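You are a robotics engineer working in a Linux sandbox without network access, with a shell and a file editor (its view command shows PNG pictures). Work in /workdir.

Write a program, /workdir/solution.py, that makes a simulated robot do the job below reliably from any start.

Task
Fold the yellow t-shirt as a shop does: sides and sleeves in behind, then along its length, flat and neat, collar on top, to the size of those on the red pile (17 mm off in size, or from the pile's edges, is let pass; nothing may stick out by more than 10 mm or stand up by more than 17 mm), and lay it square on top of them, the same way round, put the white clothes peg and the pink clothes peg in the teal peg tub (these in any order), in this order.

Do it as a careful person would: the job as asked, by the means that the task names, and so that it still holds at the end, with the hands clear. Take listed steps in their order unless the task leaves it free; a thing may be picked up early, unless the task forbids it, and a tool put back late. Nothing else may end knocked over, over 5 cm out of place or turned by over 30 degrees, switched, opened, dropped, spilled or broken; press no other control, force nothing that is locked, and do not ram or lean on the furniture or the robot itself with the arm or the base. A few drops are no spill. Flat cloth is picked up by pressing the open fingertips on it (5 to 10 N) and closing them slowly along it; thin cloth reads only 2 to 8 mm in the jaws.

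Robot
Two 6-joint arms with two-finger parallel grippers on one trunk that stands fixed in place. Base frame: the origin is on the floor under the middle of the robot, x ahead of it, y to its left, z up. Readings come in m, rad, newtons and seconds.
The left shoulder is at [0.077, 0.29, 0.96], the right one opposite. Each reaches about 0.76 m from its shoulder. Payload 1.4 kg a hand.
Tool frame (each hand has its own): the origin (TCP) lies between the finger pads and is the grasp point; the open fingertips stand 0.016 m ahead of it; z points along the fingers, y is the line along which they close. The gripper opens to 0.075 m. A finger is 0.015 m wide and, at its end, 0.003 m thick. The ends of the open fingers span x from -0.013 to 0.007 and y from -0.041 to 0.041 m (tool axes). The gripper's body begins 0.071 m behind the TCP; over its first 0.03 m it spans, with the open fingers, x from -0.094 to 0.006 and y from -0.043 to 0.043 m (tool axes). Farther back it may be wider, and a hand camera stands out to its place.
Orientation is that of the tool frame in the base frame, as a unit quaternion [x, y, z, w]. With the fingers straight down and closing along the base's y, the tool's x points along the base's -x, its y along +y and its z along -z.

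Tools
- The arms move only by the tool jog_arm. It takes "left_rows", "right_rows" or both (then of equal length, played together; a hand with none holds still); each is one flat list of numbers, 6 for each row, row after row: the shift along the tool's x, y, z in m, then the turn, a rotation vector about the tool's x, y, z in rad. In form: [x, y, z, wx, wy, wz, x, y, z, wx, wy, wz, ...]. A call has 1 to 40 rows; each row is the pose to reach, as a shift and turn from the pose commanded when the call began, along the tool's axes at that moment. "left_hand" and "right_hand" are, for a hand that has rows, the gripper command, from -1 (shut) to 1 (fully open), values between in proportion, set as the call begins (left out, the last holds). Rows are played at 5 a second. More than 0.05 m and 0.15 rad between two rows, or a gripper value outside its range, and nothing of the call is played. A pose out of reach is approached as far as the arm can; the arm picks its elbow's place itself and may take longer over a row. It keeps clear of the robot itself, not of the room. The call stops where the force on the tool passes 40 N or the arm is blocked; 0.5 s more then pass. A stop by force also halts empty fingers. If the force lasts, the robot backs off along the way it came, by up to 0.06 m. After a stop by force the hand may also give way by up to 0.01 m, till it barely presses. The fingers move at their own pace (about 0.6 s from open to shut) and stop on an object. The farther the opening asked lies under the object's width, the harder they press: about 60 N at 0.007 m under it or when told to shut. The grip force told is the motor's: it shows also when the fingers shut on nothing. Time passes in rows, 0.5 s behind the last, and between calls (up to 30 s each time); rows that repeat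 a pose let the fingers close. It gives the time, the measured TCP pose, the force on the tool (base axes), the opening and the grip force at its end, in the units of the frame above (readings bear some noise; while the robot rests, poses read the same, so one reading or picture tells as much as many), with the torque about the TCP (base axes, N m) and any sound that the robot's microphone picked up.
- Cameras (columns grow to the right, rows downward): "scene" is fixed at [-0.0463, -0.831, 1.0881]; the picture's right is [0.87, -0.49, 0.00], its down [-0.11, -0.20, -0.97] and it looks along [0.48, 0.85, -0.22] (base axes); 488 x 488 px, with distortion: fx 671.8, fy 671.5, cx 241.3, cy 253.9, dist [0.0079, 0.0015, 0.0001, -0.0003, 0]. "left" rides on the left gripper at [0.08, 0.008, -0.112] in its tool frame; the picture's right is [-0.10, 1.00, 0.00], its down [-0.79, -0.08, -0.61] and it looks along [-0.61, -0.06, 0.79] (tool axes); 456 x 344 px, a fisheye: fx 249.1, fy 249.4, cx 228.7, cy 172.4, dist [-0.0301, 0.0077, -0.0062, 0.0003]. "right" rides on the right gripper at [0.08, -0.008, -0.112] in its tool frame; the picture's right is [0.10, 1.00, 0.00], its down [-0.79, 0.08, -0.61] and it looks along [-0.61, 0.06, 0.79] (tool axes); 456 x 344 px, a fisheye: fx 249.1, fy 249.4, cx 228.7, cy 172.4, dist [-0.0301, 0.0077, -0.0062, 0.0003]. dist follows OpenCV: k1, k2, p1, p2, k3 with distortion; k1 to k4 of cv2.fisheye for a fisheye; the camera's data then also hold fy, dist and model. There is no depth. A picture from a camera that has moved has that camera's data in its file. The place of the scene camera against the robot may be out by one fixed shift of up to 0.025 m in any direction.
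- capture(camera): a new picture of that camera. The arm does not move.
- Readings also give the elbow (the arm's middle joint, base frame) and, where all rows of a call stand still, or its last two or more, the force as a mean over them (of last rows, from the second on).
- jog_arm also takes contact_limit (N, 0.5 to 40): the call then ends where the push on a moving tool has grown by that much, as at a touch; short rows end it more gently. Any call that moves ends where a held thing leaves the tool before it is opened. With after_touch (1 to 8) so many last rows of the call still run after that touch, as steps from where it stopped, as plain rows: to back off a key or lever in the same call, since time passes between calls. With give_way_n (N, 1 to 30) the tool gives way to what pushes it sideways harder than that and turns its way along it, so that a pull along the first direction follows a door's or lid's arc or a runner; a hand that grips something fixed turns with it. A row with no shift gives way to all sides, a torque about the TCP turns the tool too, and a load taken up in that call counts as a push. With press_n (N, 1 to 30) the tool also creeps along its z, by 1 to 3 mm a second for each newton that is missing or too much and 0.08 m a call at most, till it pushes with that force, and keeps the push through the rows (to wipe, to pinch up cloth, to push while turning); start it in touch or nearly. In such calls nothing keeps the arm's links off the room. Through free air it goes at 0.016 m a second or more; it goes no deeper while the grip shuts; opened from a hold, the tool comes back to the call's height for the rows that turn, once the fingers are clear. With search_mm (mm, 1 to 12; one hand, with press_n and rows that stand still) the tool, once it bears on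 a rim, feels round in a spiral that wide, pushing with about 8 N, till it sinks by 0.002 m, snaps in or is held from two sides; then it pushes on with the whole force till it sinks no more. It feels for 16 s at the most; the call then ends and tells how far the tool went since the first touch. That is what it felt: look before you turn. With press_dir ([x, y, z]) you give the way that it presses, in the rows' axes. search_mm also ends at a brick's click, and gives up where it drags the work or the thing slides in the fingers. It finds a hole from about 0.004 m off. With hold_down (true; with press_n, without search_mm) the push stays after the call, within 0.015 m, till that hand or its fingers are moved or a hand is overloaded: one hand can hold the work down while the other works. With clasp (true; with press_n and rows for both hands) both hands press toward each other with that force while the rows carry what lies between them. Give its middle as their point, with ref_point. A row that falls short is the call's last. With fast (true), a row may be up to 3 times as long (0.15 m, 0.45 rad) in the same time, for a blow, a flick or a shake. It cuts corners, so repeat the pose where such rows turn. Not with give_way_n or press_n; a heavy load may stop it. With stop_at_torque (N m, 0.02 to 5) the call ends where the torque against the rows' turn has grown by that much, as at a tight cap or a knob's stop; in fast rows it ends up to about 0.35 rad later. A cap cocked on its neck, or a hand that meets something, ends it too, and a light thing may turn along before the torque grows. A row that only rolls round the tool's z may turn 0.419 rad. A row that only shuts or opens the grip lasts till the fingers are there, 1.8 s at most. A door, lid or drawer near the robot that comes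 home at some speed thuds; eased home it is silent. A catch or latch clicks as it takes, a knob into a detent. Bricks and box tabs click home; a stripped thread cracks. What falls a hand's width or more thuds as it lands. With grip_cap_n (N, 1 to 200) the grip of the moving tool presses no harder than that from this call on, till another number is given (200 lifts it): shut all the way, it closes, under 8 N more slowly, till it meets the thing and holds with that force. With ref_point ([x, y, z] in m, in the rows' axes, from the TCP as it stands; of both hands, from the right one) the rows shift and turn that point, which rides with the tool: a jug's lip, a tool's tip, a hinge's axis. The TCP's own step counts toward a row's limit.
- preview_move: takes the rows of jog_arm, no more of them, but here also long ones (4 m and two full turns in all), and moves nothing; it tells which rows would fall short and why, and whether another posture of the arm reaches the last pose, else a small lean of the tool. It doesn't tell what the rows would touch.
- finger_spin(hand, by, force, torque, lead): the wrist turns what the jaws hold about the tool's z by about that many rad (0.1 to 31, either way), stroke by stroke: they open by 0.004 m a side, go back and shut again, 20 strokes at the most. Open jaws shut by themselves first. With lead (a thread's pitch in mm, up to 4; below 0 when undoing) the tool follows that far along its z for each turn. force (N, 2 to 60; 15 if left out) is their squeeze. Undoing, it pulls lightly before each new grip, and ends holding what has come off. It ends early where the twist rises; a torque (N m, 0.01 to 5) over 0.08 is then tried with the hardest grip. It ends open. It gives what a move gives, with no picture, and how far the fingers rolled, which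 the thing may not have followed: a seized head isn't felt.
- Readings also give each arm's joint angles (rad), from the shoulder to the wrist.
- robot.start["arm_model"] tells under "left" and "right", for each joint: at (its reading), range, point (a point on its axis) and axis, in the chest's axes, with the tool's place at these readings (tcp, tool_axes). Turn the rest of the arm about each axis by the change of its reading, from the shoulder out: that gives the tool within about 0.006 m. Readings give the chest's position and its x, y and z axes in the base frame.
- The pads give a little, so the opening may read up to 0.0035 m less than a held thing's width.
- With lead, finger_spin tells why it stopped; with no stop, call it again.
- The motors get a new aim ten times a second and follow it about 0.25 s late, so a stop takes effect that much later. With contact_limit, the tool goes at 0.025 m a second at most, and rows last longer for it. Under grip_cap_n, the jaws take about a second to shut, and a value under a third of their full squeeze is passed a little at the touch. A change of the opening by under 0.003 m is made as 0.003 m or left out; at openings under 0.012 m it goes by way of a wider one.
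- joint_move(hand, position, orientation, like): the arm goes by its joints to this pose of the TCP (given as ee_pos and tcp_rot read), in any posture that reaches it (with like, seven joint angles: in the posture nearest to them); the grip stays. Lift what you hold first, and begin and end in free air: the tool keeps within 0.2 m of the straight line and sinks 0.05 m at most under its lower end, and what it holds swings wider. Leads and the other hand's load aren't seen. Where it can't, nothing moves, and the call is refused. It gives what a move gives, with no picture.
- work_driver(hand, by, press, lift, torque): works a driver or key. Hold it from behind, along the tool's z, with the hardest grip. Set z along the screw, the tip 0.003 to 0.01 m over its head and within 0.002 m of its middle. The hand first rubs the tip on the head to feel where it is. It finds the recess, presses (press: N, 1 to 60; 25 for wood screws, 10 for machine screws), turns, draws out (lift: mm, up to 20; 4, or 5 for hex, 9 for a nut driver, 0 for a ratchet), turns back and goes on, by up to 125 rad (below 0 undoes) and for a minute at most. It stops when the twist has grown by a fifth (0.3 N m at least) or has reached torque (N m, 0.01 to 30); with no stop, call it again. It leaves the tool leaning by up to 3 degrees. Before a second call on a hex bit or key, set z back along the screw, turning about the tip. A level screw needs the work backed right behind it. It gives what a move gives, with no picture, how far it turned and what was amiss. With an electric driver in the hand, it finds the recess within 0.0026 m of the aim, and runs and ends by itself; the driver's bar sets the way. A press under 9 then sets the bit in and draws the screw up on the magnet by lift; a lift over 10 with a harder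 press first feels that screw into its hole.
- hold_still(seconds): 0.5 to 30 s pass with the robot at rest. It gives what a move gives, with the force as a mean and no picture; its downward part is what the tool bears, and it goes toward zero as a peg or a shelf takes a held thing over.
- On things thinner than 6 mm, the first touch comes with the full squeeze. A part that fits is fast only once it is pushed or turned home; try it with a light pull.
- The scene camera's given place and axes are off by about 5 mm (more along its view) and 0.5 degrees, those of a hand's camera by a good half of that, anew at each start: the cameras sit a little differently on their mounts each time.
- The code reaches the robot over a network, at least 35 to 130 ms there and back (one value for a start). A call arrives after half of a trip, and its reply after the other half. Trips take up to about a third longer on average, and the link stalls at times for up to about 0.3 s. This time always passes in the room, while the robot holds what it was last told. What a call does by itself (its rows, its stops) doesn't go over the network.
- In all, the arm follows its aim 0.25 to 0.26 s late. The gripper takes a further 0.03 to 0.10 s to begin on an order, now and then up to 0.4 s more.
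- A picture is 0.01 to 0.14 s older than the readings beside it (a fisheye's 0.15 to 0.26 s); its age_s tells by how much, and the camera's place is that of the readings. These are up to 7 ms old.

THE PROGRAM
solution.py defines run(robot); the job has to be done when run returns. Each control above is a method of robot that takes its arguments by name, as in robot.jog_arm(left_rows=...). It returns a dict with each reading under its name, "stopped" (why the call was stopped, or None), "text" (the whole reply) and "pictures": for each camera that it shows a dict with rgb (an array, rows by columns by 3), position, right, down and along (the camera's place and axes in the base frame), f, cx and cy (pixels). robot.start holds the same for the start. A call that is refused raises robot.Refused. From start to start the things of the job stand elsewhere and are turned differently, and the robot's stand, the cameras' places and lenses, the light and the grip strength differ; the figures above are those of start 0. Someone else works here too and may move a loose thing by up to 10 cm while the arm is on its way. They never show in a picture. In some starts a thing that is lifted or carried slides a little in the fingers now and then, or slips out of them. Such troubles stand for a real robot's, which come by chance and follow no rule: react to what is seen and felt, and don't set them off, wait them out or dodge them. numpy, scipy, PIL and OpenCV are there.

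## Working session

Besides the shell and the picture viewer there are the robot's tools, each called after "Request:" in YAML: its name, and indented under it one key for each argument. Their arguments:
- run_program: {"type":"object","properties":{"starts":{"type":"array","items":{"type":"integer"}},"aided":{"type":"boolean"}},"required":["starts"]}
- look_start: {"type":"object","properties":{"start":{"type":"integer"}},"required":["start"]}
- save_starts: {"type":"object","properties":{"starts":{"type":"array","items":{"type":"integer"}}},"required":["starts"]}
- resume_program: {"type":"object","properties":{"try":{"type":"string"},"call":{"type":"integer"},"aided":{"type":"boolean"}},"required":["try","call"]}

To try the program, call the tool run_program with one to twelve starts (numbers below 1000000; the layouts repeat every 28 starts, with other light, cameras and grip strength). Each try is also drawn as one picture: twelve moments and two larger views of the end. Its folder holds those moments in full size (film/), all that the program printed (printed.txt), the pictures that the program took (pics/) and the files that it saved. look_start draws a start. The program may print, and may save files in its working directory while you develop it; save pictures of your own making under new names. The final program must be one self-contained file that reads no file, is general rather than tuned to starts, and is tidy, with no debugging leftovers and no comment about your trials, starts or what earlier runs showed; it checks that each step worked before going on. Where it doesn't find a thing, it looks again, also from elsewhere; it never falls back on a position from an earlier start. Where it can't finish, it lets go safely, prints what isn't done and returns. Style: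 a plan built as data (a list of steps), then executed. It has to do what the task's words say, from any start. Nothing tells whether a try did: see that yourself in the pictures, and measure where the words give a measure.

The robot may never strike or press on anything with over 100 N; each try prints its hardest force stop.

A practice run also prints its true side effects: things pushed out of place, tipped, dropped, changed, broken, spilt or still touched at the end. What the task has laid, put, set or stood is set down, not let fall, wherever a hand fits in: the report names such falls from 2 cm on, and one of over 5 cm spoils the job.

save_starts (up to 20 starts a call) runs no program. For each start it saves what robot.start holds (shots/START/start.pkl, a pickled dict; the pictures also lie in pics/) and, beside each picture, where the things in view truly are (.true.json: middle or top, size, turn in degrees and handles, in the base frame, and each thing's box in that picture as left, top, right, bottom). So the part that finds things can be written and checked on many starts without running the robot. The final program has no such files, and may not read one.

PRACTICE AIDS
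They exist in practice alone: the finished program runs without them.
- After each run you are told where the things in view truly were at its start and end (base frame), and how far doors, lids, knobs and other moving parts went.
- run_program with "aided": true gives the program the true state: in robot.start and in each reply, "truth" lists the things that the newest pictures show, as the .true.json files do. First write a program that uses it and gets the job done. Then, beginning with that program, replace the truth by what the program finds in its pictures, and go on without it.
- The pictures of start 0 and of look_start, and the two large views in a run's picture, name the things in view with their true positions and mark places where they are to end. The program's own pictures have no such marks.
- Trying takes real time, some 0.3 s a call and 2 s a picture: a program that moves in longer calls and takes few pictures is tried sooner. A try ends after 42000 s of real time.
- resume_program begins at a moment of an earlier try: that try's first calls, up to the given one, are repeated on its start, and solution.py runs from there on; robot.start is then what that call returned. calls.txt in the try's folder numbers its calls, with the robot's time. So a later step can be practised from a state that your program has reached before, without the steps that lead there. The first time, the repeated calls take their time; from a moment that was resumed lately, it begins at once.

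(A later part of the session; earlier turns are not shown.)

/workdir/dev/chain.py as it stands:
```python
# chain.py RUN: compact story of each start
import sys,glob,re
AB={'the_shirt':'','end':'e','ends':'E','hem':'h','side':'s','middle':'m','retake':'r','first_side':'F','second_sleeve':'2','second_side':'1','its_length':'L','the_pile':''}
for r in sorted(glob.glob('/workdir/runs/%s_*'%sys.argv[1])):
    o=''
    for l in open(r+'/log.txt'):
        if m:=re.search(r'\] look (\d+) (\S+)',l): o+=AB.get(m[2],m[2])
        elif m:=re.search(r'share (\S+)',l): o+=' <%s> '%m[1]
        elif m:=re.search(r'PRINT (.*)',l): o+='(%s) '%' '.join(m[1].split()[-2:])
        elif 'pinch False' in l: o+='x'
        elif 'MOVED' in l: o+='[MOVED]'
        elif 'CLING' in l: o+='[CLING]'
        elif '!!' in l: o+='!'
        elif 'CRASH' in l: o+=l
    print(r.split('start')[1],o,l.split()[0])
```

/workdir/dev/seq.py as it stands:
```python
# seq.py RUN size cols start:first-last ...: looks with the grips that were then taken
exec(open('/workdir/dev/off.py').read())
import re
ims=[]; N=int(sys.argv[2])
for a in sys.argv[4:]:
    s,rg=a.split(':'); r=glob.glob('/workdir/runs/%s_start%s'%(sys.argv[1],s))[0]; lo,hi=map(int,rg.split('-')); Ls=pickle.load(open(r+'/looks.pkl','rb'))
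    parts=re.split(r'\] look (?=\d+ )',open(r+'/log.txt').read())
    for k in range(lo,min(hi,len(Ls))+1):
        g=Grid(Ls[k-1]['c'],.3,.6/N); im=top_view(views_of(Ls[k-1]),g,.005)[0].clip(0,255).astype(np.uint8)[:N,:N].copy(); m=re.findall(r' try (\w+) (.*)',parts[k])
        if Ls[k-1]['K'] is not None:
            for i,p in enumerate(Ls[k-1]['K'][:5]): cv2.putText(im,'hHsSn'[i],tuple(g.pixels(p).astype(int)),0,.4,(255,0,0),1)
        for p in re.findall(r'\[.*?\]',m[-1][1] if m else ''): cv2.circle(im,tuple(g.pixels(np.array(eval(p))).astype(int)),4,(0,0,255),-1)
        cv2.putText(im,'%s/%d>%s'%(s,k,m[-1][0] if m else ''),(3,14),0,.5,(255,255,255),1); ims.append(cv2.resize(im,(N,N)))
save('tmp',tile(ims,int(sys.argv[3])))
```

Request:
run_program:
  starts: [309,314,320,302,304,315,312,319,322,310,313,323]
  aided: true

```text
start 309: the program ran to its end; ended at 1056 s after 610 calls; force stops 0; side effects: none; picture: runs/056_start309/film.png
truly, at the start (base frame, m): yellow t-shirt middle [0.54, 0.334, 0.766], its own corners (two of the hem, then the upper outer ends) [[0.558, 0.327, 0.741], [0.524, 0.385, 0.741], [0.503, 0.421, 0.745], [0.606, 0.26, 0.741]], the middle of its top edge [0.541, 0.449, 0.741], 24% lying open; white clothes peg middle [0.339, 0.044, 0.748], turned 112.0 degrees; teal peg tub top [0.341, -0.218, 0.744], turned -83.0 degrees; pink clothes peg middle [0.394, -0.064, 0.748], turned 43.0 degrees; teal peg tub middle [0.341, -0.218, 0.76], turned -83.0 degrees
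truly, at the end (base frame, m): yellow t-shirt middle [0.593, -0.103, 0.794], its own corners (two of the hem, then the upper outer ends) [[0.665, -0.11, 0.788], [0.639, -0.166, 0.791], [0.616, -0.084, 0.79], [0.639, -0.161, 0.802]], the middle of its top edge [0.709, -0.131, 0.783], 29% lying open; white clothes peg middle [0.312, -0.218, 0.753], turned 99.0 degrees; teal peg tub top [0.337, -0.217, 0.744], turned -83.0 degrees; pink clothes peg middle [0.35, -0.226, 0.752], turned -80.0 degrees; teal peg tub middle [0.337, -0.217, 0.76], turned -83.0 degrees
truly, parts that move: top dark chest of drawers dark drawer slides from 0 (shut) to 313 (open) mm: 0 at the start, 0 to 0 on the way, 0 at the end

start 314: the program ran to its end; ended at 1049 s after 621 calls; force stops 0; side effects: none; picture: runs/056_start314/film.png
truly, at the start (base frame, m): yellow t-shirt middle [0.684, 0.153, 0.766], its own corners (two of the hem, then the upper outer ends) [[0.701, 0.146, 0.741], [0.67, 0.205, 0.741], [0.649, 0.242, 0.745], [0.746, 0.077, 0.741]], the middle of its top edge [0.688, 0.268, 0.741], 24% lying open; white clothes peg middle [0.435, -0.135, 0.748], turned -66.0 degrees; teal peg tub top [0.437, -0.352, 0.744], turned -99.0 degrees; pink clothes peg middle [0.424, -0.228, 0.748], turned 3.0 degrees; teal peg tub middle [0.437, -0.352, 0.76], turned -99.0 degrees; folded red t-shirt middle [0.695, -0.279, 0.771], turned -102.0 degrees; folded red t-shirt middle [0.693, -0.278, 0.75], turned -105.0 degrees
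truly, at the end (base frame, m): yellow t-shirt middle [0.639, 0.111, 0.747], its own corners (two of the hem, then the upper outer ends) [[0.517, -0.005, 0.742], [0.761, -0.127, 0.749], [0.462, 0.049, 0.749], [0.668, 0.265, 0.745]], the middle of its top edge [0.593, 0.273, 0.742], 54% lying open; white clothes peg middle [0.526, -0.392, 0.748], turned -158.0 degrees; teal peg tub top [0.437, -0.353, 0.744], turned -99.0 degrees; pink clothes peg middle [0.601, -0.402, 0.748], turned 32.0 degrees; folded red t-shirt middle [0.695, -0.279, 0.771], turned -102.0 degrees; folded red t-shirt middle [0.693, -0.278, 0.75], turned -105.0 degrees; teal peg tub middle [0.437, -0.353, 0.76], turned -99.0 degrees
truly, parts that move: top dark chest of drawers dark drawer slides from 0 (shut) to 313 (open) mm: 0 at the start, 0 to 0 on the way, 0 at the end

start 320: the program ran to its end; ended at 972 s after 582 calls; force stops 0; side effects: none; picture: runs/056_start320/film.png
truly, at the start (base frame, m): yellow t-shirt middle [0.492, 0.261, 0.766], its own corners (two of the hem, then the upper outer ends) [[0.511, 0.261, 0.741], [0.46, 0.304, 0.741], [0.427, 0.33, 0.745], [0.579, 0.215, 0.741]], the middle of its top edge [0.453, 0.369, 0.741], 24% lying open; white clothes peg middle [0.396, 0.067, 0.748], turned 21.0 degrees; teal peg tub top [0.37, -0.201, 0.744], turned -126.0 degrees; pink clothes peg middle [0.365, -0.018, 0.748], turned -23.0 degrees; teal peg tub middle [0.37, -0.201, 0.76], turned -126.0 degrees
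truly, at the end (base frame, m): yellow t-shirt middle [0.608, -0.053, 0.796], its own corners (two of the hem, then the upper outer ends) [[0.685, -0.009, 0.788], [0.674, -0.067, 0.792], [0.61, -0.043, 0.788], [0.657, -0.105, 0.804]], the middle of its top edge [0.72, -0.075, 0.783], 28% lying open; white clothes peg middle [0.378, -0.21, 0.752], turned 57.0 degrees; teal peg tub top [0.366, -0.198, 0.744], turned -127.0 degrees; pink clothes peg middle [0.351, -0.195, 0.752], turned -127.0 degrees; teal peg tub middle [0.366, -0.198, 0.76], turned -127.0 degrees
truly, parts that move: top dark chest of drawers dark drawer slides from 0 (shut) to 313 (open) mm: 0 at the start, 0 to 0 on the way, 0 at the end

start 302: the program ran to its end; ended at 988 s after 534 calls; force stops 0; side effects: none; picture: runs/056_start302/film.png
truly, at the start (base frame, m): yellow t-shirt middle [0.589, 0.332, 0.766], its own corners (two of the hem, then the upper outer ends) [[0.606, 0.325, 0.741], [0.575, 0.384, 0.741], [0.554, 0.421, 0.745], [0.652, 0.256, 0.741]], the middle of its top edge [0.593, 0.447, 0.741], 24% lying open; white clothes peg middle [0.379, 0.014, 0.748], turned 8.0 degrees; teal peg tub top [0.386, -0.145, 0.744], turned -107.0 degrees; pink clothes peg middle [0.491, 0.056, 0.748], turned 32.0 degrees; teal peg tub middle [0.386, -0.145, 0.76], turned -107.0 degrees; folded red t-shirt middle [0.609, -0.103, 0.771], turned -90.0 degrees; folded red t-shirt middle [0.607, -0.1, 0.75], turned -93.0 degrees
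truly, at the end (base frame, m): yellow t-shirt middle [0.55, 0.258, 0.747], its own corners (two of the hem, then the upper outer ends) [[0.428, 0.468, 0.744], [0.656, 0.438, 0.742], [0.771, 0.208, 0.741], [0.335, 0.137, 0.747]], the middle of its top edge [0.581, 0.069, 0.742], 83% lying open; white clothes peg middle [0.446, -0.206, 0.748], turned 34.0 degrees; teal peg tub top [0.386, -0.145, 0.744], turned -107.0 degrees; pink clothes peg middle [0.443, -0.065, 0.748], turned -52.0 degrees
truly, parts that move: top dark chest of drawers dark drawer slides from 0 (shut) to 313 (open) mm: 0 at the start, 0 to 0 on the way, 0 at the end

start 304: the program ran to its end; ended at 997 s after 555 calls; force stops 0; side effects: none; picture: runs/056_start304/film.png
truly, at the start (base frame, m): yellow t-shirt middle [0.603, 0.07, 0.766], its own corners (two of the hem, then the upper outer ends) [[0.622, 0.071, 0.741], [0.568, 0.11, 0.741], [0.533, 0.134, 0.745], [0.693, 0.029, 0.741]], the middle of its top edge [0.556, 0.175, 0.741], 24% lying open; white clothes peg middle [0.494, -0.101, 0.748], turned -68.0 degrees; teal peg tub top [0.454, -0.288, 0.744], turned -66.0 degrees; pink clothes peg middle [0.418, -0.145, 0.748], turned 150.0 degrees; teal peg tub middle [0.454, -0.288, 0.76], turned -66.0 degrees; folded red t-shirt middle [0.678, -0.182, 0.771], turned -100.0 degrees; folded red t-shirt middle [0.676, -0.183, 0.75], turned -103.0 degrees
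truly, at the end (base frame, m): yellow t-shirt middle [0.64, 0.168, 0.753], its own corners (two of the hem, then the upper outer ends) [[0.624, 0.363, 0.742], [0.609, 0.333, 0.742], [0.756, 0.015, 0.763], [0.474, 0.138, 0.748]], the middle of its top edge [0.67, 0.042, 0.745], 47% lying open; white clothes peg middle [0.586, -0.365, 0.748], turned -143.0 degrees; teal peg tub top [0.454, -0.288, 0.744], turned -66.0 degrees; pink clothes peg middle [0.384, -0.381, 0.748], turned 147.0 degrees; brass oil cup middle [0.42, 0.625, 0.758], turned 180.0 degrees; oil lamp leaflet middle [0.794, 0.755, 0.873], turned -90.0 degrees; teal peg tub middle [0.454, -0.288, 0.76], turned -66.0 degrees

start 315: the program ran to its end; ended at 967 s after 577 calls; force stops 0; side effects: none; picture: runs/056_start315/film.png
truly, at the start (base frame, m): yellow t-shirt middle [0.452, 0.19, 0.766], its own corners (two of the hem, then the upper outer ends) [[0.468, 0.18, 0.741], [0.448, 0.244, 0.741], [0.436, 0.284, 0.745], [0.499, 0.104, 0.741]], the middle of its top edge [0.479, 0.302, 0.741], 24% lying open; white clothes peg middle [0.316, -0.075, 0.748], turned -134.0 degrees; teal peg tub top [0.362, -0.295, 0.744], turned -178.0 degrees; pink clothes peg middle [0.343, -0.173, 0.748], turned -145.0 degrees; teal peg tub middle [0.362, -0.295, 0.76], turned -178.0 degrees; folded red t-shirt middle [0.583, -0.134, 0.771], turned -107.0 degrees; folded red t-shirt middle [0.582, -0.13, 0.75], turned -109.0 degrees
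truly, at the end (base frame, m): yellow t-shirt middle [0.517, 0.227, 0.759], its own corners (two of the hem, then the upper outer ends) [[0.676, 0.201, 0.75], [0.601, 0.207, 0.745], [0.557, 0.15, 0.769], [0.611, 0.233, 0.77]], the middle of its top edge [0.483, 0.248, 0.776], 26% lying open; white clothes peg middle [0.538, -0.315, 0.748], turned -146.0 degrees; teal peg tub top [0.362, -0.295, 0.744], turned -178.0 degrees; pink clothes peg middle [0.343, -0.173, 0.748], turned -145.0 degrees; folded red t-shirt middle [0.583, -0.134, 0.771], turned -107.0 degrees; folded red t-shirt middle [0.582, -0.13, 0.75], turned -109.0 degrees; teal peg tub middle [0.362, -0.295, 0.76], turned -178.0 degrees
truly, parts that move: top dark chest of drawers dark drawer slides from 0 (shut) to 313 (open) mm: 0 at the start, 0 to 0 on the way, 0 at the end

start 312: the program ran to its end; ended at 1139 s after 663 calls; force stops 0; side effects: none; picture: runs/056_start312/film.png
truly, at the start (base frame, m): yellow t-shirt middle [0.471, 0.214, 0.766], its own corners (two of the hem, then the upper outer ends) [[0.49, 0.211, 0.741], [0.446, 0.261, 0.741], [0.418, 0.293, 0.745], [0.549, 0.154, 0.741]], the middle of its top edge [0.45, 0.327, 0.741], 24% lying open; white clothes peg middle [0.412, 0.062, 0.748], turned -171.0 degrees; teal peg tub top [0.357, -0.208, 0.744], turned -90.0 degrees; pink clothes peg middle [0.349, -0.091, 0.748], turned -65.0 degrees; teal peg tub middle [0.357, -0.208, 0.76], turned -90.0 degrees; folded red t-shirt middle [0.607, -0.126, 0.771], turned -90.0 degrees; folded red t-shirt middle [0.606, -0.123, 0.75], turned -93.0 degrees
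truly, at the end (base frame, m): yellow t-shirt middle [0.601, -0.125, 0.794], its own corners (two of the hem, then the upper outer ends) [[0.66, -0.094, 0.792], [0.64, -0.119, 0.792], [0.606, -0.133, 0.795], [0.669, -0.169, 0.801]], the middle of its top edge [0.73, -0.109, 0.775], 31% lying open; white clothes peg middle [0.362, -0.195, 0.752], turned 91.0 degrees; teal peg tub top [0.354, -0.204, 0.744], turned -88.0 degrees; pink clothes peg middle [0.34, -0.209, 0.752], turned -86.0 degrees
truly, parts that move: top dark chest of drawers dark drawer slides from 0 (shut) to 313 (open) mm: 0 at the start, 0 to 0 on the way, 0 at the end

start 319: the program ran to its end; ended at 976 s after 572 calls; force stops 0; side effects: none; picture: runs/056_start319/film.png
truly, at the start (base frame, m): yellow t-shirt middle [0.405, 0.173, 0.766], its own corners (two of the hem, then the upper outer ends) [[0.424, 0.173, 0.741], [0.371, 0.213, 0.741], [0.337, 0.238, 0.745], [0.495, 0.13, 0.741]], the middle of its top edge [0.36, 0.278, 0.741], 24% lying open; white clothes peg middle [0.467, -0.072, 0.748], turned -18.0 degrees; teal peg tub top [0.609, -0.262, 0.744], turned -37.0 degrees; pink clothes peg middle [0.514, -0.182, 0.748], turned 21.0 degrees; folded red t-shirt middle [0.669, 0.063, 0.771], turned -31.0 degrees; folded red t-shirt middle [0.662, 0.069, 0.75], turned -33.0 degrees
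truly, at the end (base frame, m): yellow t-shirt middle [0.389, 0.323, 0.747], its own corners (two of the hem, then the upper outer ends) [[0.347, 0.551, 0.754], [0.507, 0.509, 0.742], [0.571, 0.232, 0.745], [0.333, 0.241, 0.741]], the middle of its top edge [0.34, 0.144, 0.742], 74% lying open; white clothes peg middle [0.638, -0.147, 0.748], turned -2.0 degrees; teal peg tub top [0.609, -0.262, 0.744], turned -37.0 degrees; pink clothes peg middle [0.514, -0.182, 0.748], turned 21.0 degrees; folded red t-shirt middle [0.67, 0.063, 0.771], turned -31.0 degrees; folded red t-shirt middle [0.662, 0.069, 0.75], turned -33.0 degrees

start 322: the program ran to its end; ended at 906 s after 508 calls; force stops 0; side effects: none; picture: runs/056_start322/film.png
truly, at the start (base frame, m): yellow t-shirt middle [0.422, 0.18, 0.766], its own corners (two of the hem, then the upper outer ends) [[0.44, 0.183, 0.741], [0.381, 0.214, 0.741], [0.344, 0.233, 0.745], [0.517, 0.152, 0.741]], the middle of its top edge [0.361, 0.277, 0.741], 24% lying open; white clothes peg middle [0.463, -0.109, 0.748], turned -86.0 degrees; teal peg tub top [0.626, -0.247, 0.744], turned -52.0 degrees; pink clothes peg middle [0.522, -0.187, 0.748], turned 41.0 degrees; teal peg tub middle [0.626, -0.247, 0.76], turned -52.0 degrees; folded red t-shirt middle [0.628, 0.047, 0.771], turned -14.0 degrees; folded red t-shirt middle [0.626, 0.043, 0.75], turned -17.0 degrees
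truly, at the end (base frame, m): yellow t-shirt middle [0.373, 0.341, 0.758], its own corners (two of the hem, then the upper outer ends) [[0.453, 0.451, 0.742], [0.382, 0.568, 0.742], [0.375, 0.247, 0.789], [0.344, 0.274, 0.741]], the middle of its top edge [0.355, 0.19, 0.76], 34% lying open; white clothes peg middle [0.603, -0.13, 0.748], turned -8.0 degrees; teal peg tub top [0.626, -0.247, 0.744], turned -52.0 degrees; pink clothes peg middle [0.522, -0.187, 0.748], turned 41.0 degrees; folded red t-shirt middle [0.628, 0.047, 0.771], turned -14.0 degrees; folded red t-shirt middle [0.626, 0.043, 0.75], turned -17.0 degrees

start 310: the program ran to its end; ended at 1080 s after 611 calls; force stops 1, the hardest at 40 N; side effects: peg pink on the floor; peg pink was dropped, not set down; picture: runs/056_start310/film.png
truly, at the start (base frame, m): yellow t-shirt middle [0.373, 0.488, 0.766], its own corners (two of the hem, then the upper outer ends) [[0.387, 0.5, 0.741], [0.321, 0.497, 0.741], [0.279, 0.494, 0.745], [0.469, 0.513, 0.741]], the middle of its top edge [0.271, 0.54, 0.741], 24% lying open; white clothes peg middle [0.396, 0.236, 0.748], turned -72.0 degrees; teal peg tub top [0.566, -0.006, 0.744], turned -62.0 degrees; pink clothes peg middle [0.519, 0.107, 0.748], turned -178.0 degrees
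truly, at the end (base frame, m): yellow t-shirt middle [0.404, 0.388, 0.746], its own corners (two of the hem, then the upper outer ends) [[0.433, 0.637, 0.757], [0.626, 0.484, 0.742], [0.51, 0.185, 0.746], [0.34, 0.307, 0.758]], the middle of its top edge [0.274, 0.252, 0.742], 79% lying open; white clothes peg middle [0.477, 0.034, 0.748], turned -70.0 degrees; teal peg tub top [0.566, -0.006, 0.744], turned -62.0 degrees; folded red t-shirt middle [0.707, 0.22, 0.771], turned -47.0 degrees; folded red t-shirt middle [0.705, 0.22, 0.75], turned -49.0 degrees; teal peg tub middle [0.566, -0.006, 0.76], turned -62.0 degrees

start 313: the program ran to its end; ended at 1036 s after 559 calls; force stops 0; side effects: none; picture: runs/056_start313/film.png
truly, at the start (base frame, m): yellow t-shirt middle [0.381, 0.432, 0.766], its own corners (two of the hem, then the upper outer ends) [[0.4, 0.437, 0.741], [0.339, 0.465, 0.741], [0.3, 0.481, 0.745], [0.478, 0.41, 0.741]], the middle of its top edge [0.315, 0.526, 0.741], 24% lying open; white clothes peg middle [0.443, 0.189, 0.748], turned 49.0 degrees; teal peg tub top [0.614, 0.092, 0.744], turned -63.0 degrees; pink clothes peg middle [0.523, 0.15, 0.748], turned 42.0 degrees; teal peg tub middle [0.614, 0.092, 0.76], turned -63.0 degrees
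truly, at the end (base frame, m): yellow t-shirt middle [0.327, 0.429, 0.754], its own corners (two of the hem, then the upper outer ends) [[0.231, 0.512, 0.741], [0.279, 0.495, 0.781], [0.412, 0.185, 0.747], [0.3, 0.631, 0.744]], the middle of its top edge [0.311, 0.4, 0.741], 39% lying open; white clothes peg middle [0.53, 0.065, 0.748], turned -34.0 degrees; teal peg tub top [0.614, 0.092, 0.744], turned -63.0 degrees; pink clothes peg middle [0.607, -0.016, 0.748], turned -27.0 degrees; folded red t-shirt middle [0.712, 0.317, 0.771], turned -36.0 degrees; folded red t-shirt middle [0.705, 0.323, 0.75], turned -38.0 degrees

start 323: the program ran to its end; ended at 956 s after 532 calls; force stops 0; side effects: none; picture: runs/056_start323/film.png
truly, at the start (base frame, m): yellow t-shirt middle [0.419, 0.421, 0.766], its own corners (two of the hem, then the upper outer ends) [[0.437, 0.424, 0.741], [0.38, 0.457, 0.741], [0.343, 0.478, 0.745], [0.512, 0.389, 0.741]], the middle of its top edge [0.362, 0.521, 0.741], 24% lying open; white clothes peg middle [0.438, 0.174, 0.748], turned 68.0 degrees; teal peg tub top [0.584, 0.007, 0.744], turned -32.0 degrees; pink clothes peg middle [0.527, 0.086, 0.748], turned 32.0 degrees; folded red t-shirt middle [0.621, 0.283, 0.771], turned -68.0 degrees; folded red t-shirt middle [0.613, 0.288, 0.75], turned -71.0 degrees
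truly, at the end (base frame, m): yellow t-shirt middle [0.34, 0.406, 0.753], its own corners (two of the hem, then the upper outer ends) [[0.282, 0.644, 0.743], [0.281, 0.528, 0.742], [0.465, 0.301, 0.741], [0.292, 0.391, 0.741]], the middle of its top edge [0.365, 0.264, 0.754], 45% lying open; white clothes peg middle [0.633, 0.111, 0.748], turned -22.0 degrees; teal peg tub top [0.584, 0.007, 0.744], turned -32.0 degrees; pink clothes peg middle [0.483, 0.08, 0.748], turned 108.0 degrees; folded red t-shirt middle [0.631, 0.286, 0.771], turned -65.0 degrees; folded red t-shirt middle [0.624, 0.289, 0.75], turned -68.0 degrees
```

```bash
cd /workdir && python3 dev/chain.py 056; grep RESULT runs/056*/log.txt | sed 's/runs.056_start//;s/.log.txt.*RESULT//'; python3 dev/flips.py 056
```

```text
302 eEhsseeEeEeEeEeEeEeEeE(wall)  [4244|988|c534]
304 eEeEssF22L[MOVED] <0.83> (shirt DEV) meEsF22L <1.05> (pile's size) me(wall)  [4351|997|c554]
309 eEhsreEssF(folded neatly) eEeEeEhssF22L <0.79> [MOVED][MOVED](Done.)  [4282|1056|c610]
310 eEhsreExsssF(folded neatly) exExeeEh!x(be seen) sF(folded neatly) eEh!sx(the shirt) F(of reach) (wall)  [4342|1080|c611]
312 eEhssF22L <0.88> (stands up) meEeEhsrseEsF22L <0.55> [MOVED](Done.)  [4709|1139|c663]
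313 eEhsreEssF(folded neatly) eEeEeEsF(folded neatly) eEsrx(the shirt) FF(folded neatly) (wall)  [4516|1036|c559]
314 eEsF2!(the fingers) sssF22!x(the shirt) L!x(the shirt) LL(pile's size) exeeeeEssF22!!L(pile's size) ee(wall)  [4337|1048|c621]
315 eEhssF22L <0.88> (stands up) meEeEhsssF22L <1.12> (stands up) (wall)  [4475|966|c577]
319 xeExhhssF22L <2.01> (pile's size) meEssF22L <1.02> (lies askew) meE(wall)  [4274|976|c572]
320 eEhsreEssreEeEhsrsF22L <0.76> [MOVED](Done.)  [3962|972|c582]
322 eEeEeEeEeEeEeEeEeEeEeE(wall)  [4234|906|c506]
323 exEEheEeEhsreeEeEeExhheEe(spread out) (wall)  [4460|956|c532]
304 [181, 215] [187, 224] [3, 5] 0.037 rclf [6, -2, -5, -7] b 6 h 34 40 share 0.83
304 [195, 218] [207, 226] [4, -1] 0.03 rclf [9, 1, 10, -3] b 9 h 33 39 share 1.05
309 [188, 228] [195, 235] [13, -3] -0.03 rclf [13, -1, -10, 8] b 6 h 34 36 share 0.79
312 [186, 221] [195, 227] [-6, -4] 0.062 rclf [0, -6, 11, 3] b 7 h 41 41 share 0.88
312 [182, 229] [190, 232] [3, 2] 0.01 rclf [1, 5, 1, -1] b 7 h 32 33 share 0.55
315 [183, 235] [190, 242] [2, 1] -0.005 rclf [0, 5, 1, 8] b 6 h 41 42 share 0.88
315 [183, 223] [189, 230] [2, -3] -0.004 rclf [1, -4, -1, 5] b 5 h 45 42 share 1.12
319 [204, 215] [223, 221] [0, -3] -0.043 rclf [19, -6, 16, 1] b 11 h 39 40 share 2.01
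319 [188, 227] [195, 232] [2, -6] 0.117 rclf [13, -2, 12, 5] b 7 h 33 33 share 1.02
320 [192, 217] [197, 224] [6, -4] 0.007 rclf [8, -9, 0, 3] b 6 h 39 38 share 0.76
hs  10 before,after,hem xy,sleeve xy,neck xy,held hem xy
[[ 322  309 -177  -10 -287  313  -42  413   85    3]
 [ 338  342 -154   22 -280  336  -36  426  105   14]
 [ 350  346 -128   56 -259  345  -12  430  111   31]]
Es  8 before,after,hem xy,sleeve xy,neck xy,held hem xy
[[ 290  305 -188    7 -256  310  -35  422   88    7]
 [ 330  319 -172   14 -232  330  -26  426  117   16]
 [ 350  332 -148   35 -191  349  -10  438  135   41]]
ss  14 before,after,hem xy,sleeve xy,neck xy,held hem xy
[[ 313  319 -168    3 -221  332   10  423   86    4]
 [ 341  337 -148   22 -212  348   29  428   94    8]
 [ 346  350 -124   38 -201  375   35  435  104   13]]
sF  14 before,after,hem xy,sleeve xy,neck xy,held hem xy
[[ 311  328 -135   -3 -231  301    1  405   38    2]
 [ 335  341 -117    5 -224  330   18  412   50    6]
 [ 352  349  -95   16 -213  342   33  421   60   21]]
```

```bash
cd /workdir && python3 dev/seq.py 056 225 8 322:2-17 302:5-20
```

```text
(no output)
```

View /workdir/pics/tmp.png

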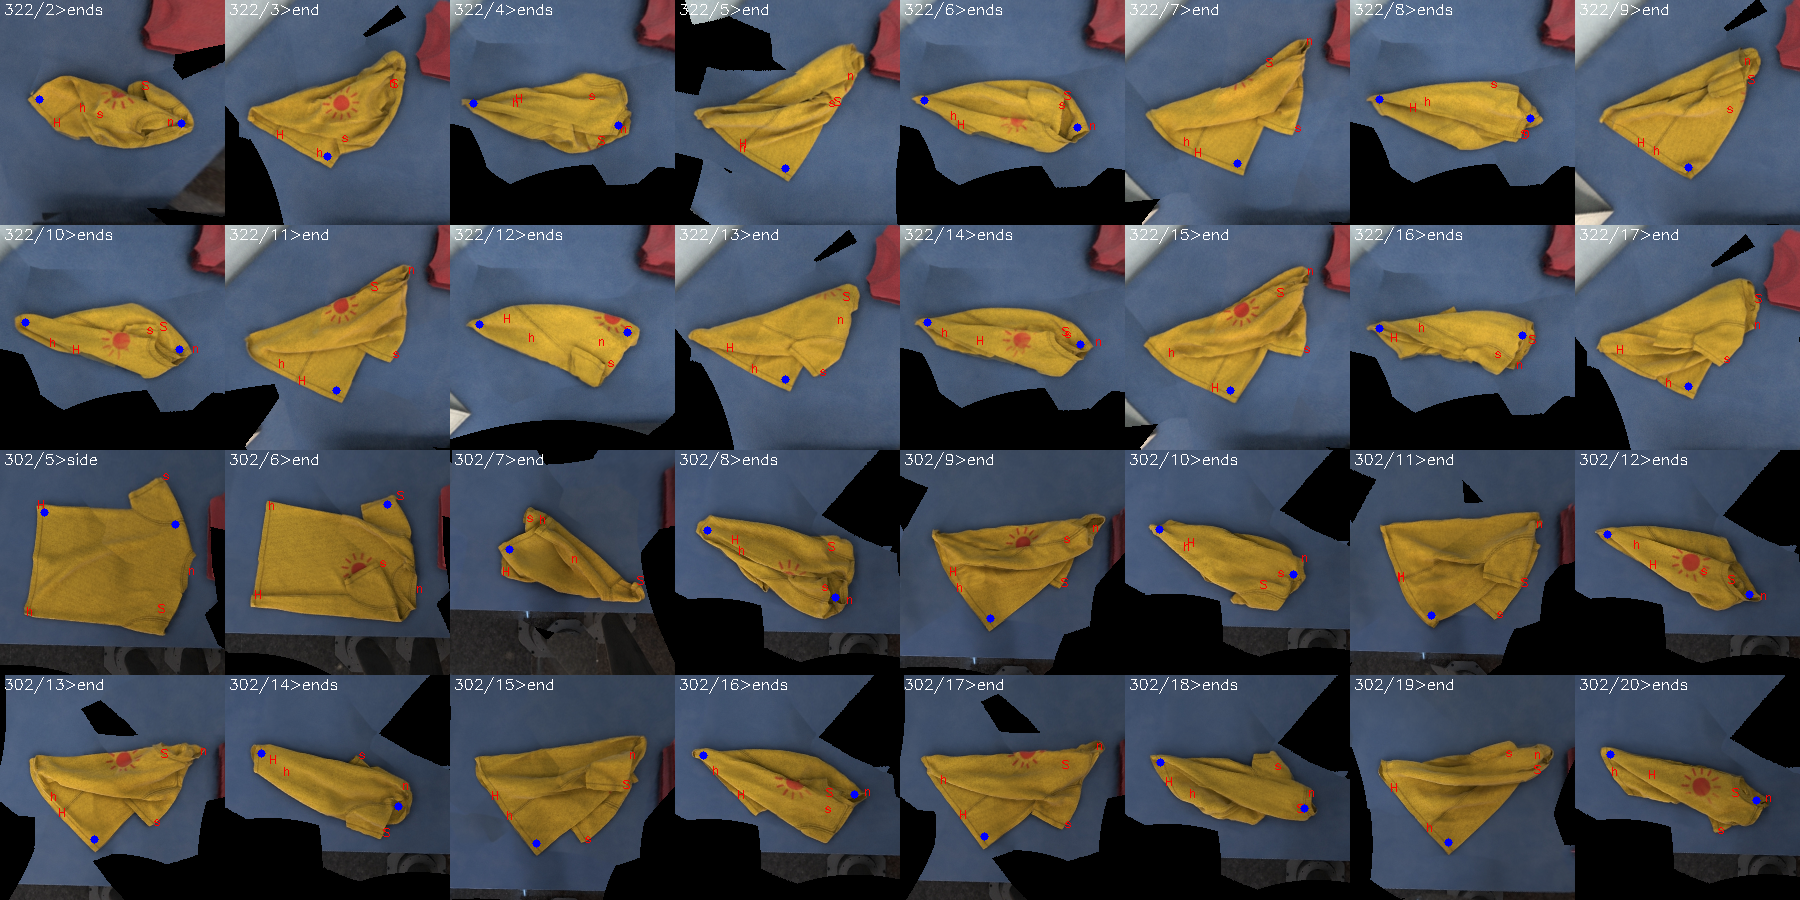

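```bash
cd /workdir && wc -l src/*.py && cat src/j_spread.py
```

```text
   229 src/a_geometry.py
   141 src/b_camera.py
   195 src/c_motion.py
   186 src/d_survey.py
   204 src/e_planner.py
   127 src/f_shapes.py
   123 src/g_scene.py
   128 src/h_hands.py
   128 src/i_sight.py
   224 src/j_spread.py
   142 src/k_fold.py
   204 src/l_stack.py
   117 src/m_pegs.py
    57 src/y_plan.py
  2205 total
# ---------------------------------------------------------------- spreading the shirt

ALONG, OVERRUN, MOST_LAYS = np.pi / 2, 0.035, 24
FLAT = {"hem", "side", "retake", "fold"}


class Lay:
    """A way to hang the shirt up and draw it out over the table, along the x of a frame.

    In that frame, `held` tells what each hand holds and `cloth` what the shirt covers in the end. The steps that follow
    need `pinches` (hand, place, closing, twist), `reaches` (hand, place) and `room` (places). The hands end at `height`.
    """

    def __init__(self, held, cloth, height, pinches, reaches=(), room=()):
        self.hands = {side: np.subtract(place, (OVERRUN, 0.0)) for side, place in held.items()}
        self.pinches, self.reaches, self.room, self.touchdown = pinches, reaches, room, np.subtract(min(cloth), (0.08, 0.0))
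        self.height, self.rim = height, Line(cloth + cloth[:1], 0.045)
        self.cloth = np.r_[cloth, self.rim.points, [np.mean(cloth, 0)]]
        self.depth = np.mean([place[0] for place in held.values()]) - min(cloth)[0]
        self.travel = np.array([self.depth + 0.05, 0.0])

    def frames(self, scene, arms):
        """The best places on the table for it, best first. Where room is short, the cloth may touch the pile."""
        spots, pile = scene.spots(0.0125, np.arange(0, 2 * np.pi, 0.08)), scene.things["pile"]
        cost = np.zeros(len(spots.turn))
        for place in self.cloth:
            cost = np.maximum(cost, worry(scene.room(spots(place), "pile") - 0.025, 0.008))
            spots, cost = spots[cost < 12], cost[cost < 12]
        cost += 5 * np.sqrt(worry(np.min([pile.gap(spots(place)) for place in self.cloth], 0) - 0.02, 0.008))
        cost += np.minimum(worry(scene.room(spots(self.touchdown))), 10)
        cost += worry(np.min([scene.things["tub"].gap(spots(place)) for place in (*self.cloth, self.touchdown)], 0) - 0.06)
        cost += sum(worry(scene.room(spots(place)), 0.01) for place in self.room)
        for side, place in self.reaches:
            cost += worry(arms[side].spare_reach(spots(place), 0.03) - 0.03, 0.04) + worry(TRUNK[0].gap(spots(place)) - 0.08)
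        for side, end in self.hands.items():
            cost += worry(arms[side].spare_reach(spots(end), 0.0) - 0.03, 0.01) + worry(scene.gap(spots(end)) - 0.05, 0.012)
            cost += worry(arms[side].spare_reach(spots(end - self.travel), self.depth) - 0.02)
            wrist, far = spots(end) + 0.12 * unit(arms[side].base[:2] - spots(end)), arms[side].distance(spots(end))
            cost += worry(scene.gap(wrist)) * np.clip((far - 0.55) / 0.2, 0, 1)
            cost += worry(np.maximum(0.67 - far, TRUNK[0].gap(spots(end)) - 0.11), 0.006)
            for place in (spots(end), spots(end - self.travel)):
                cost += worry(TRUNK[0].gap(place) - 0.07) + worry(scene.things["others"].gap(place) - 0.06)
        for side, place, closing, twist in self.pinches:
            cost += worry(arms[side].spare_pinch(spots(place), spots.turn + closing, twist) - 0.01, 0.012)
            cost += worry(scene.gap(spots(place)) - 0.045, 0.012) + worry(pile.gap(spots(place)) - 0.02, 0.004)
        if len(self.hands) == 2:
            gap = spots(self.hands["left"]) - spots(self.hands["right"])
            cost += worry(gap[:, 1] - 0.1)
        for _ in range(5 if len(cost) else 0):
            frame = spots[cost.argmin()]
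            cost[(norm(spots.origin - frame.origin) < 0.03) & (abs(wrap(spots.turn - frame.turn)) < 0.13)] = np.inf
            yield frame

    def ways(self, grips, frame, level, swings):
        """Up from this `level`, so many times to and fro to let folds fall out, then down and along the table."""
        taken = np.array([grip.place for grip in grips.values()])
        ends = np.array([frame(self.hands[arm.side]) for arm in grips])
        starts = ends - self.travel @ frame.axes
        for i, arm in enumerate(grips):
            starts += arm.within_reach(starts[i], self.depth + 0.03) - starts[i]
        turn = wrap(angle_of(ends[0] - ends[-1]) - angle_of(taken[0] - taken[-1]))
        twist, stations = 0.4 if len(grips) == 2 else 9.0, {}
        for (arm, grip), start, end in zip(grips.items(), starts, ends):
            offsets = grip.place - taken.mean(0), rot_z(-turn)[:2, :2] @ (start - starts.mean(0))
            rows = [station(grip.place, level + height, grip.closing, grip.twist) for height in (-0.003, 0.05)]
            for share, height in ((0.25, 0.65 * self.depth), (0.6, self.depth + 0.03), (1.0, self.depth + 0.03)):
                place = (1 - share) * taken.mean(0) + share * starts.mean(0)
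                place += rot_z(share * turn)[:2, :2] @ ((1 - share) * offsets[0] + share * offsets[1])
                rows.append(station(place, height, grip.closing + share * turn, twist))
            laying = [(start + 0.13 * frame.across, self.depth + 0.03), (start, self.depth + 0.03)] * swings
            laying += [(start + 0.04 * frame.across, self.depth - 0.025), (end - 0.11 * frame.across, 0.065),
                       (end - 0.04 * frame.across, 0.016 + self.height), (end, self.height)]
            stations[arm] = rows + [station(place, height, grip.closing + turn, twist) for place, height in laying]
        return ways_through(stations, np.array([25, 48, 48, 48] + [48, 48] * swings + [35 / (1 + swings), 40, 22, 11]) / 1000)


def one_hand_lay(side, toward="right"):
    cloth = [(0.0, 0.0), (-0.15, 0.04), (-0.3, 0.08), (-0.45, 0.08), (-0.51, 0.0), (-0.45, -0.08), (-0.3, -0.08),
             (-0.15, -0.04)]
    other = "left" if toward == "right" else "right"
    return Lay({side: (0.02, 0.0)}, cloth, 0.015,
               [(toward, (-0.02, 0.0), 0.0, 1.0)] + [(other, (-0.47, y), 0.0, 0.7) for y in (-0.06, 0.06)])


def heap_lay(side):
    cloth = [(0.05, -0.1), (0.05, 0.1), (-0.3, 0.13), (-0.3, -0.13)]
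    return Lay({side: (0.02, 0.0)}, cloth, 0.015, [("left", (-0.3, 0.0), 0.0, 1.0)])


def diagonal_lay(span):
    cloth = [(0.0, 0.0), (-0.13, 0.02), (-0.22, 0.07), (-0.28, 0.15), (-0.3, 0.25), (-0.295, 0.38), (0.0, span)]
    return Lay({"right": (0.02, 0.0), "left": (0.02, span)}, cloth, 0.035,
               [("right", (-0.28, 0.23), 0.0, 0.7), ("right", (-0.14, 0.03), 1.0, 0.7), ("left", (0.0, span), 0.0, 2.0),
                ("left", (-0.29, 0.37), 0.0, 2.0)])


def hem_lay(span):
    cloth = [(0.0, HALF_BODY), (-0.31, 0.2), (-0.43, 0.07), (-0.43, -0.07), (-0.31, -0.2), (0.0, -HALF_BODY)]
    return Lay({"right": (0.02, span / 2), "left": (0.02, -span / 2)}, cloth, 0.012,
               [("right", (-0.37, 0.13), 0.0, 0.4), ("left", (-0.02, 0.14), 0.8, 0.8)])


def side_lay(shoulder, hem, edge, *needs):
    cloth = [(edge, 0.4), (0.05, 0.437), (-0.125, 0.437), (-0.24, 0.311), (-0.159, 0.0), (edge, 0.0)]
    return Lay({"right": shoulder, "left": hem}, cloth, 0.012, *needs)


FOLD_LINE, HEM_FLAP = 0.112, 0.039
BEFORE_FOLDING = ([("right", (-FOLD_LINE, 0.39), ALONG, 0.4), ("left", (HEM_FLAP - HALF_BODY, 0.02), ALONG, 0.4)], [],
                  [(-FOLD_LINE, 0.475)])


def folding_lay(span):
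    return side_lay((0.112, span + 0.016), (0.102, 0.016), 0.095,
                    [("left", (-0.226, 0.313), 0.6, 0.5), ("left", (-0.147, 0.014), 0.0, 0.9),
                     ("right", (0.08, 0.38), 0.9, 0.4)], [("right", (0.08, y)) for y in (0.14, 0.62)],
                    [(0.11, 0.42), *((-0.11, y) for y in (0.1, 0.2, 0.3, 0.4)), (-0.16, 0.48)])


def taut(hem, shoulder):
    """How far apart the hands keep these grips so that the cloth between them hangs smooth."""
    return max(norm(shoulder.place - hem.place), 0.35) + 0.02


class Spreader:
    """Hangs the shirt up and lays it out, again and again, till it lies flat and face up."""

    def __init__(self, rig, scene, hands, eyes, pegs):
        self.rig, self.scene, self.hands, self.eyes, self.pegs = rig, scene, hands, eyes, pegs
        self.done, self.missed, self.shunned, self.laid, self.strip = [None], [], [], None, None

    def hang(self, grips, lay, grasp=PINCH):
        """Does one lay; False if the arms cannot reach, or have missed the cloth there twice."""
        spot = np.mean([grip.place for grip in grips.values()], 0)
        if sum(norm(spot - missed) < 0.025 for missed in self.missed) > 1:
            return False
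        grips = {arm: grip.suited_to(arm) for arm, grip in grips.items()}
        level = self.scene.level([grip.place - out * heading(grip.closing) for grip in grips.values()
                                  for out in (0.0, grasp.opening)])
        if level is None or min(arm.spare_pinch(grip.place, 0.0, 2.0) for arm, grip in grips.items()) < -0.05:
            return False
        frames = lay.frames(self.scene, {arm.side: arm for arm in self.rig.arms})
        for frame in sorted(frames, key=lambda spot: sum(norm(spot.origin - other.origin) < 0.02 for other in self.shunned if other)):
            course = self.hands.plan([lay.ways(grips, frame, level, 0 if self.done[-1] in FLAT else 2)], grasp)
            if course:
                if not self.hands.take(course):
                    self.missed.append(spot)
                    raise Miss("the fingers did not get hold of the shirt")
                self.laid, self.missed = frame if self.hands.follow(course) else None, []
                self.hands.set_down(course)
                self.scene.shirt = frame(lay.rim.widened(0.04))
                return True
        return False

    def side_move(self, hem, shoulder, name="side"):
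        lay = side_lay((0.125, taut(hem, shoulder) + 0.016), (0.13, 0.016), 0.145, *BEFORE_FOLDING)
        return name, {self.rig.right: shoulder, self.rig.left: hem}, lay

    def side_moves(self, sight, frame, hems):
        """Ways to take a side by its hem and its shoulder. Taking the side x < 0 turns the shirt over."""
        last, open_side = self.done[-1], sight.open_side()
        name, sides = "side", (1, -1) if sight.face_up(frame) else (-1, 1)
        if last == "ends":
            sides = (sight.plainer_side(frame),)
        elif last in ("side", "retake"):
            name, sides = ("side", (-1,)) if open_side else ("retake", (1,) if last == "side" else ())
        if open_side and sides[0] == -1:
            hem, shoulder = sight.line_grips(open_side, (0.122, 0.122))
            yield from (self.side_move(grip, shoulder) for grip in (sight.hem_grip(open_side[0], -1), hem) if grip)
        for (x, y), side in itertools.product(((0.13, 0.398), (0.165, 0.378), (0.105, 0.41)), sides):
            if hems[side] and (sight.shows_shoulder(frame, side) or last == "hem"):
                yield self.side_move(hems[side], sight.grip_near(frame(side * x, y), 0.4), name)
        if self.strip:
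            yield self.side_move(sight.grip_near(self.strip(-0.13, -0.04), 0.8), sight.grip_near(self.strip(-0.085, 0.42), 0.4))

    def middle_moves(self, sight):
        for arm, share in itertools.product(self.rig.by_distance(sight.outline.centre), (0.0, 0.4, 0.65, 0.8, 0.95)):
            place = (1 - share) * sight.outline.centre + share * sight.grip_near(arm.base[:2], 0.0).place
            closing = arm.bearing(place) + ALONG
            yield "middle", {arm: Grip(place + PINCH.scoop * heading(closing), closing, 0.6)}, heap_lay(arm.side)

    def moves(self, sight):
        """What could be done after the last lays, the most promising first: its name, the grips and the lay."""
        (left, right), last, frame = self.rig.arms, self.done[-1], sight.pose()
        known = sight.outline.area > 0.078 and sight.shows(WHOLE_SHIRT, frame) > 0.3
        hems = {side: sight.hem_grip(frame, side) if known else None for side in (1, -1)}
        if not known and self.scene.things["pile"].gap(sight.outline.centre) < 0:
            yield from self.middle_moves(sight)
        if last != "twist" and not set(self.done[-7:]) <= FLAT:
            yield from self.side_moves(sight, frame, hems)
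        if all(hems.values()) and last != "hem" and sight.shows(CORNERS[1] + CORNERS[-1], frame) > 0.55:
            corners = sorted(hems.values(), key=lambda grip: grip.place @ (0.5, 1.0))
            yield "hem", dict(zip((right, left), corners)), hem_lay(norm(corners[0].place - corners[1].place) + 0.01)
        top = (0.0, 0.0) if last in ("end", "middle") else (2.0, 0.2) if last in ("ends", "hem") else (0.8, -0.3)
        lowest = sight.grip_far_from(sight.outline.centre if self.laid is None else self.laid(top))
        ends = sorted([lowest, sight.grip_far_from(lowest.place)], key=lambda grip: grip.place[1])
        span = norm(ends[0].place - ends[1].place)
        if last == "end" and span > 0.37:
            yield "ends", {right: ends[0], left: ends[1]}, diagonal_lay(span + 0.02)
        corner = last in ("ends", "hem") and hems[sight.plainer_side(frame)]
        for grip, toward in ((corner, "left"), (lowest, "left" if last in ("end", "ends", "middle") else "right")):
            yield from (("end", {arm: grip}, one_hand_lay(arm.side, toward)) for arm in self.rig.arms if grip)
        for arm in self.rig.arms:
            yield "end", {arm: sight.grip_near(arm.base[:2] + (0.35, 0.0), 1.0)}, one_hand_lay(arm.side)
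        yield from self.middle_moves(sight)

    def spread(self):
        for _ in range(MOST_LAYS):
            sight = self.eyes.look()
            self.pegs.clear_away(*self.pegs.strays(sight))
            open_side = self.done[-1] in ("side", "retake") and sight.open_side()
            if open_side and sight.face_up(open_side[1]):
                self.done.append("fold")
                return
            try:
                self.done.append(next(name for name, grips, lay in self.moves(sight) if self.hang(grips, lay)))
            except StopIteration:
                raise Trouble("the shirt is out of reach") from None
            except Miss:
                continue
            self.strip = None
        raise Trouble("the shirt could not be spread out")
```

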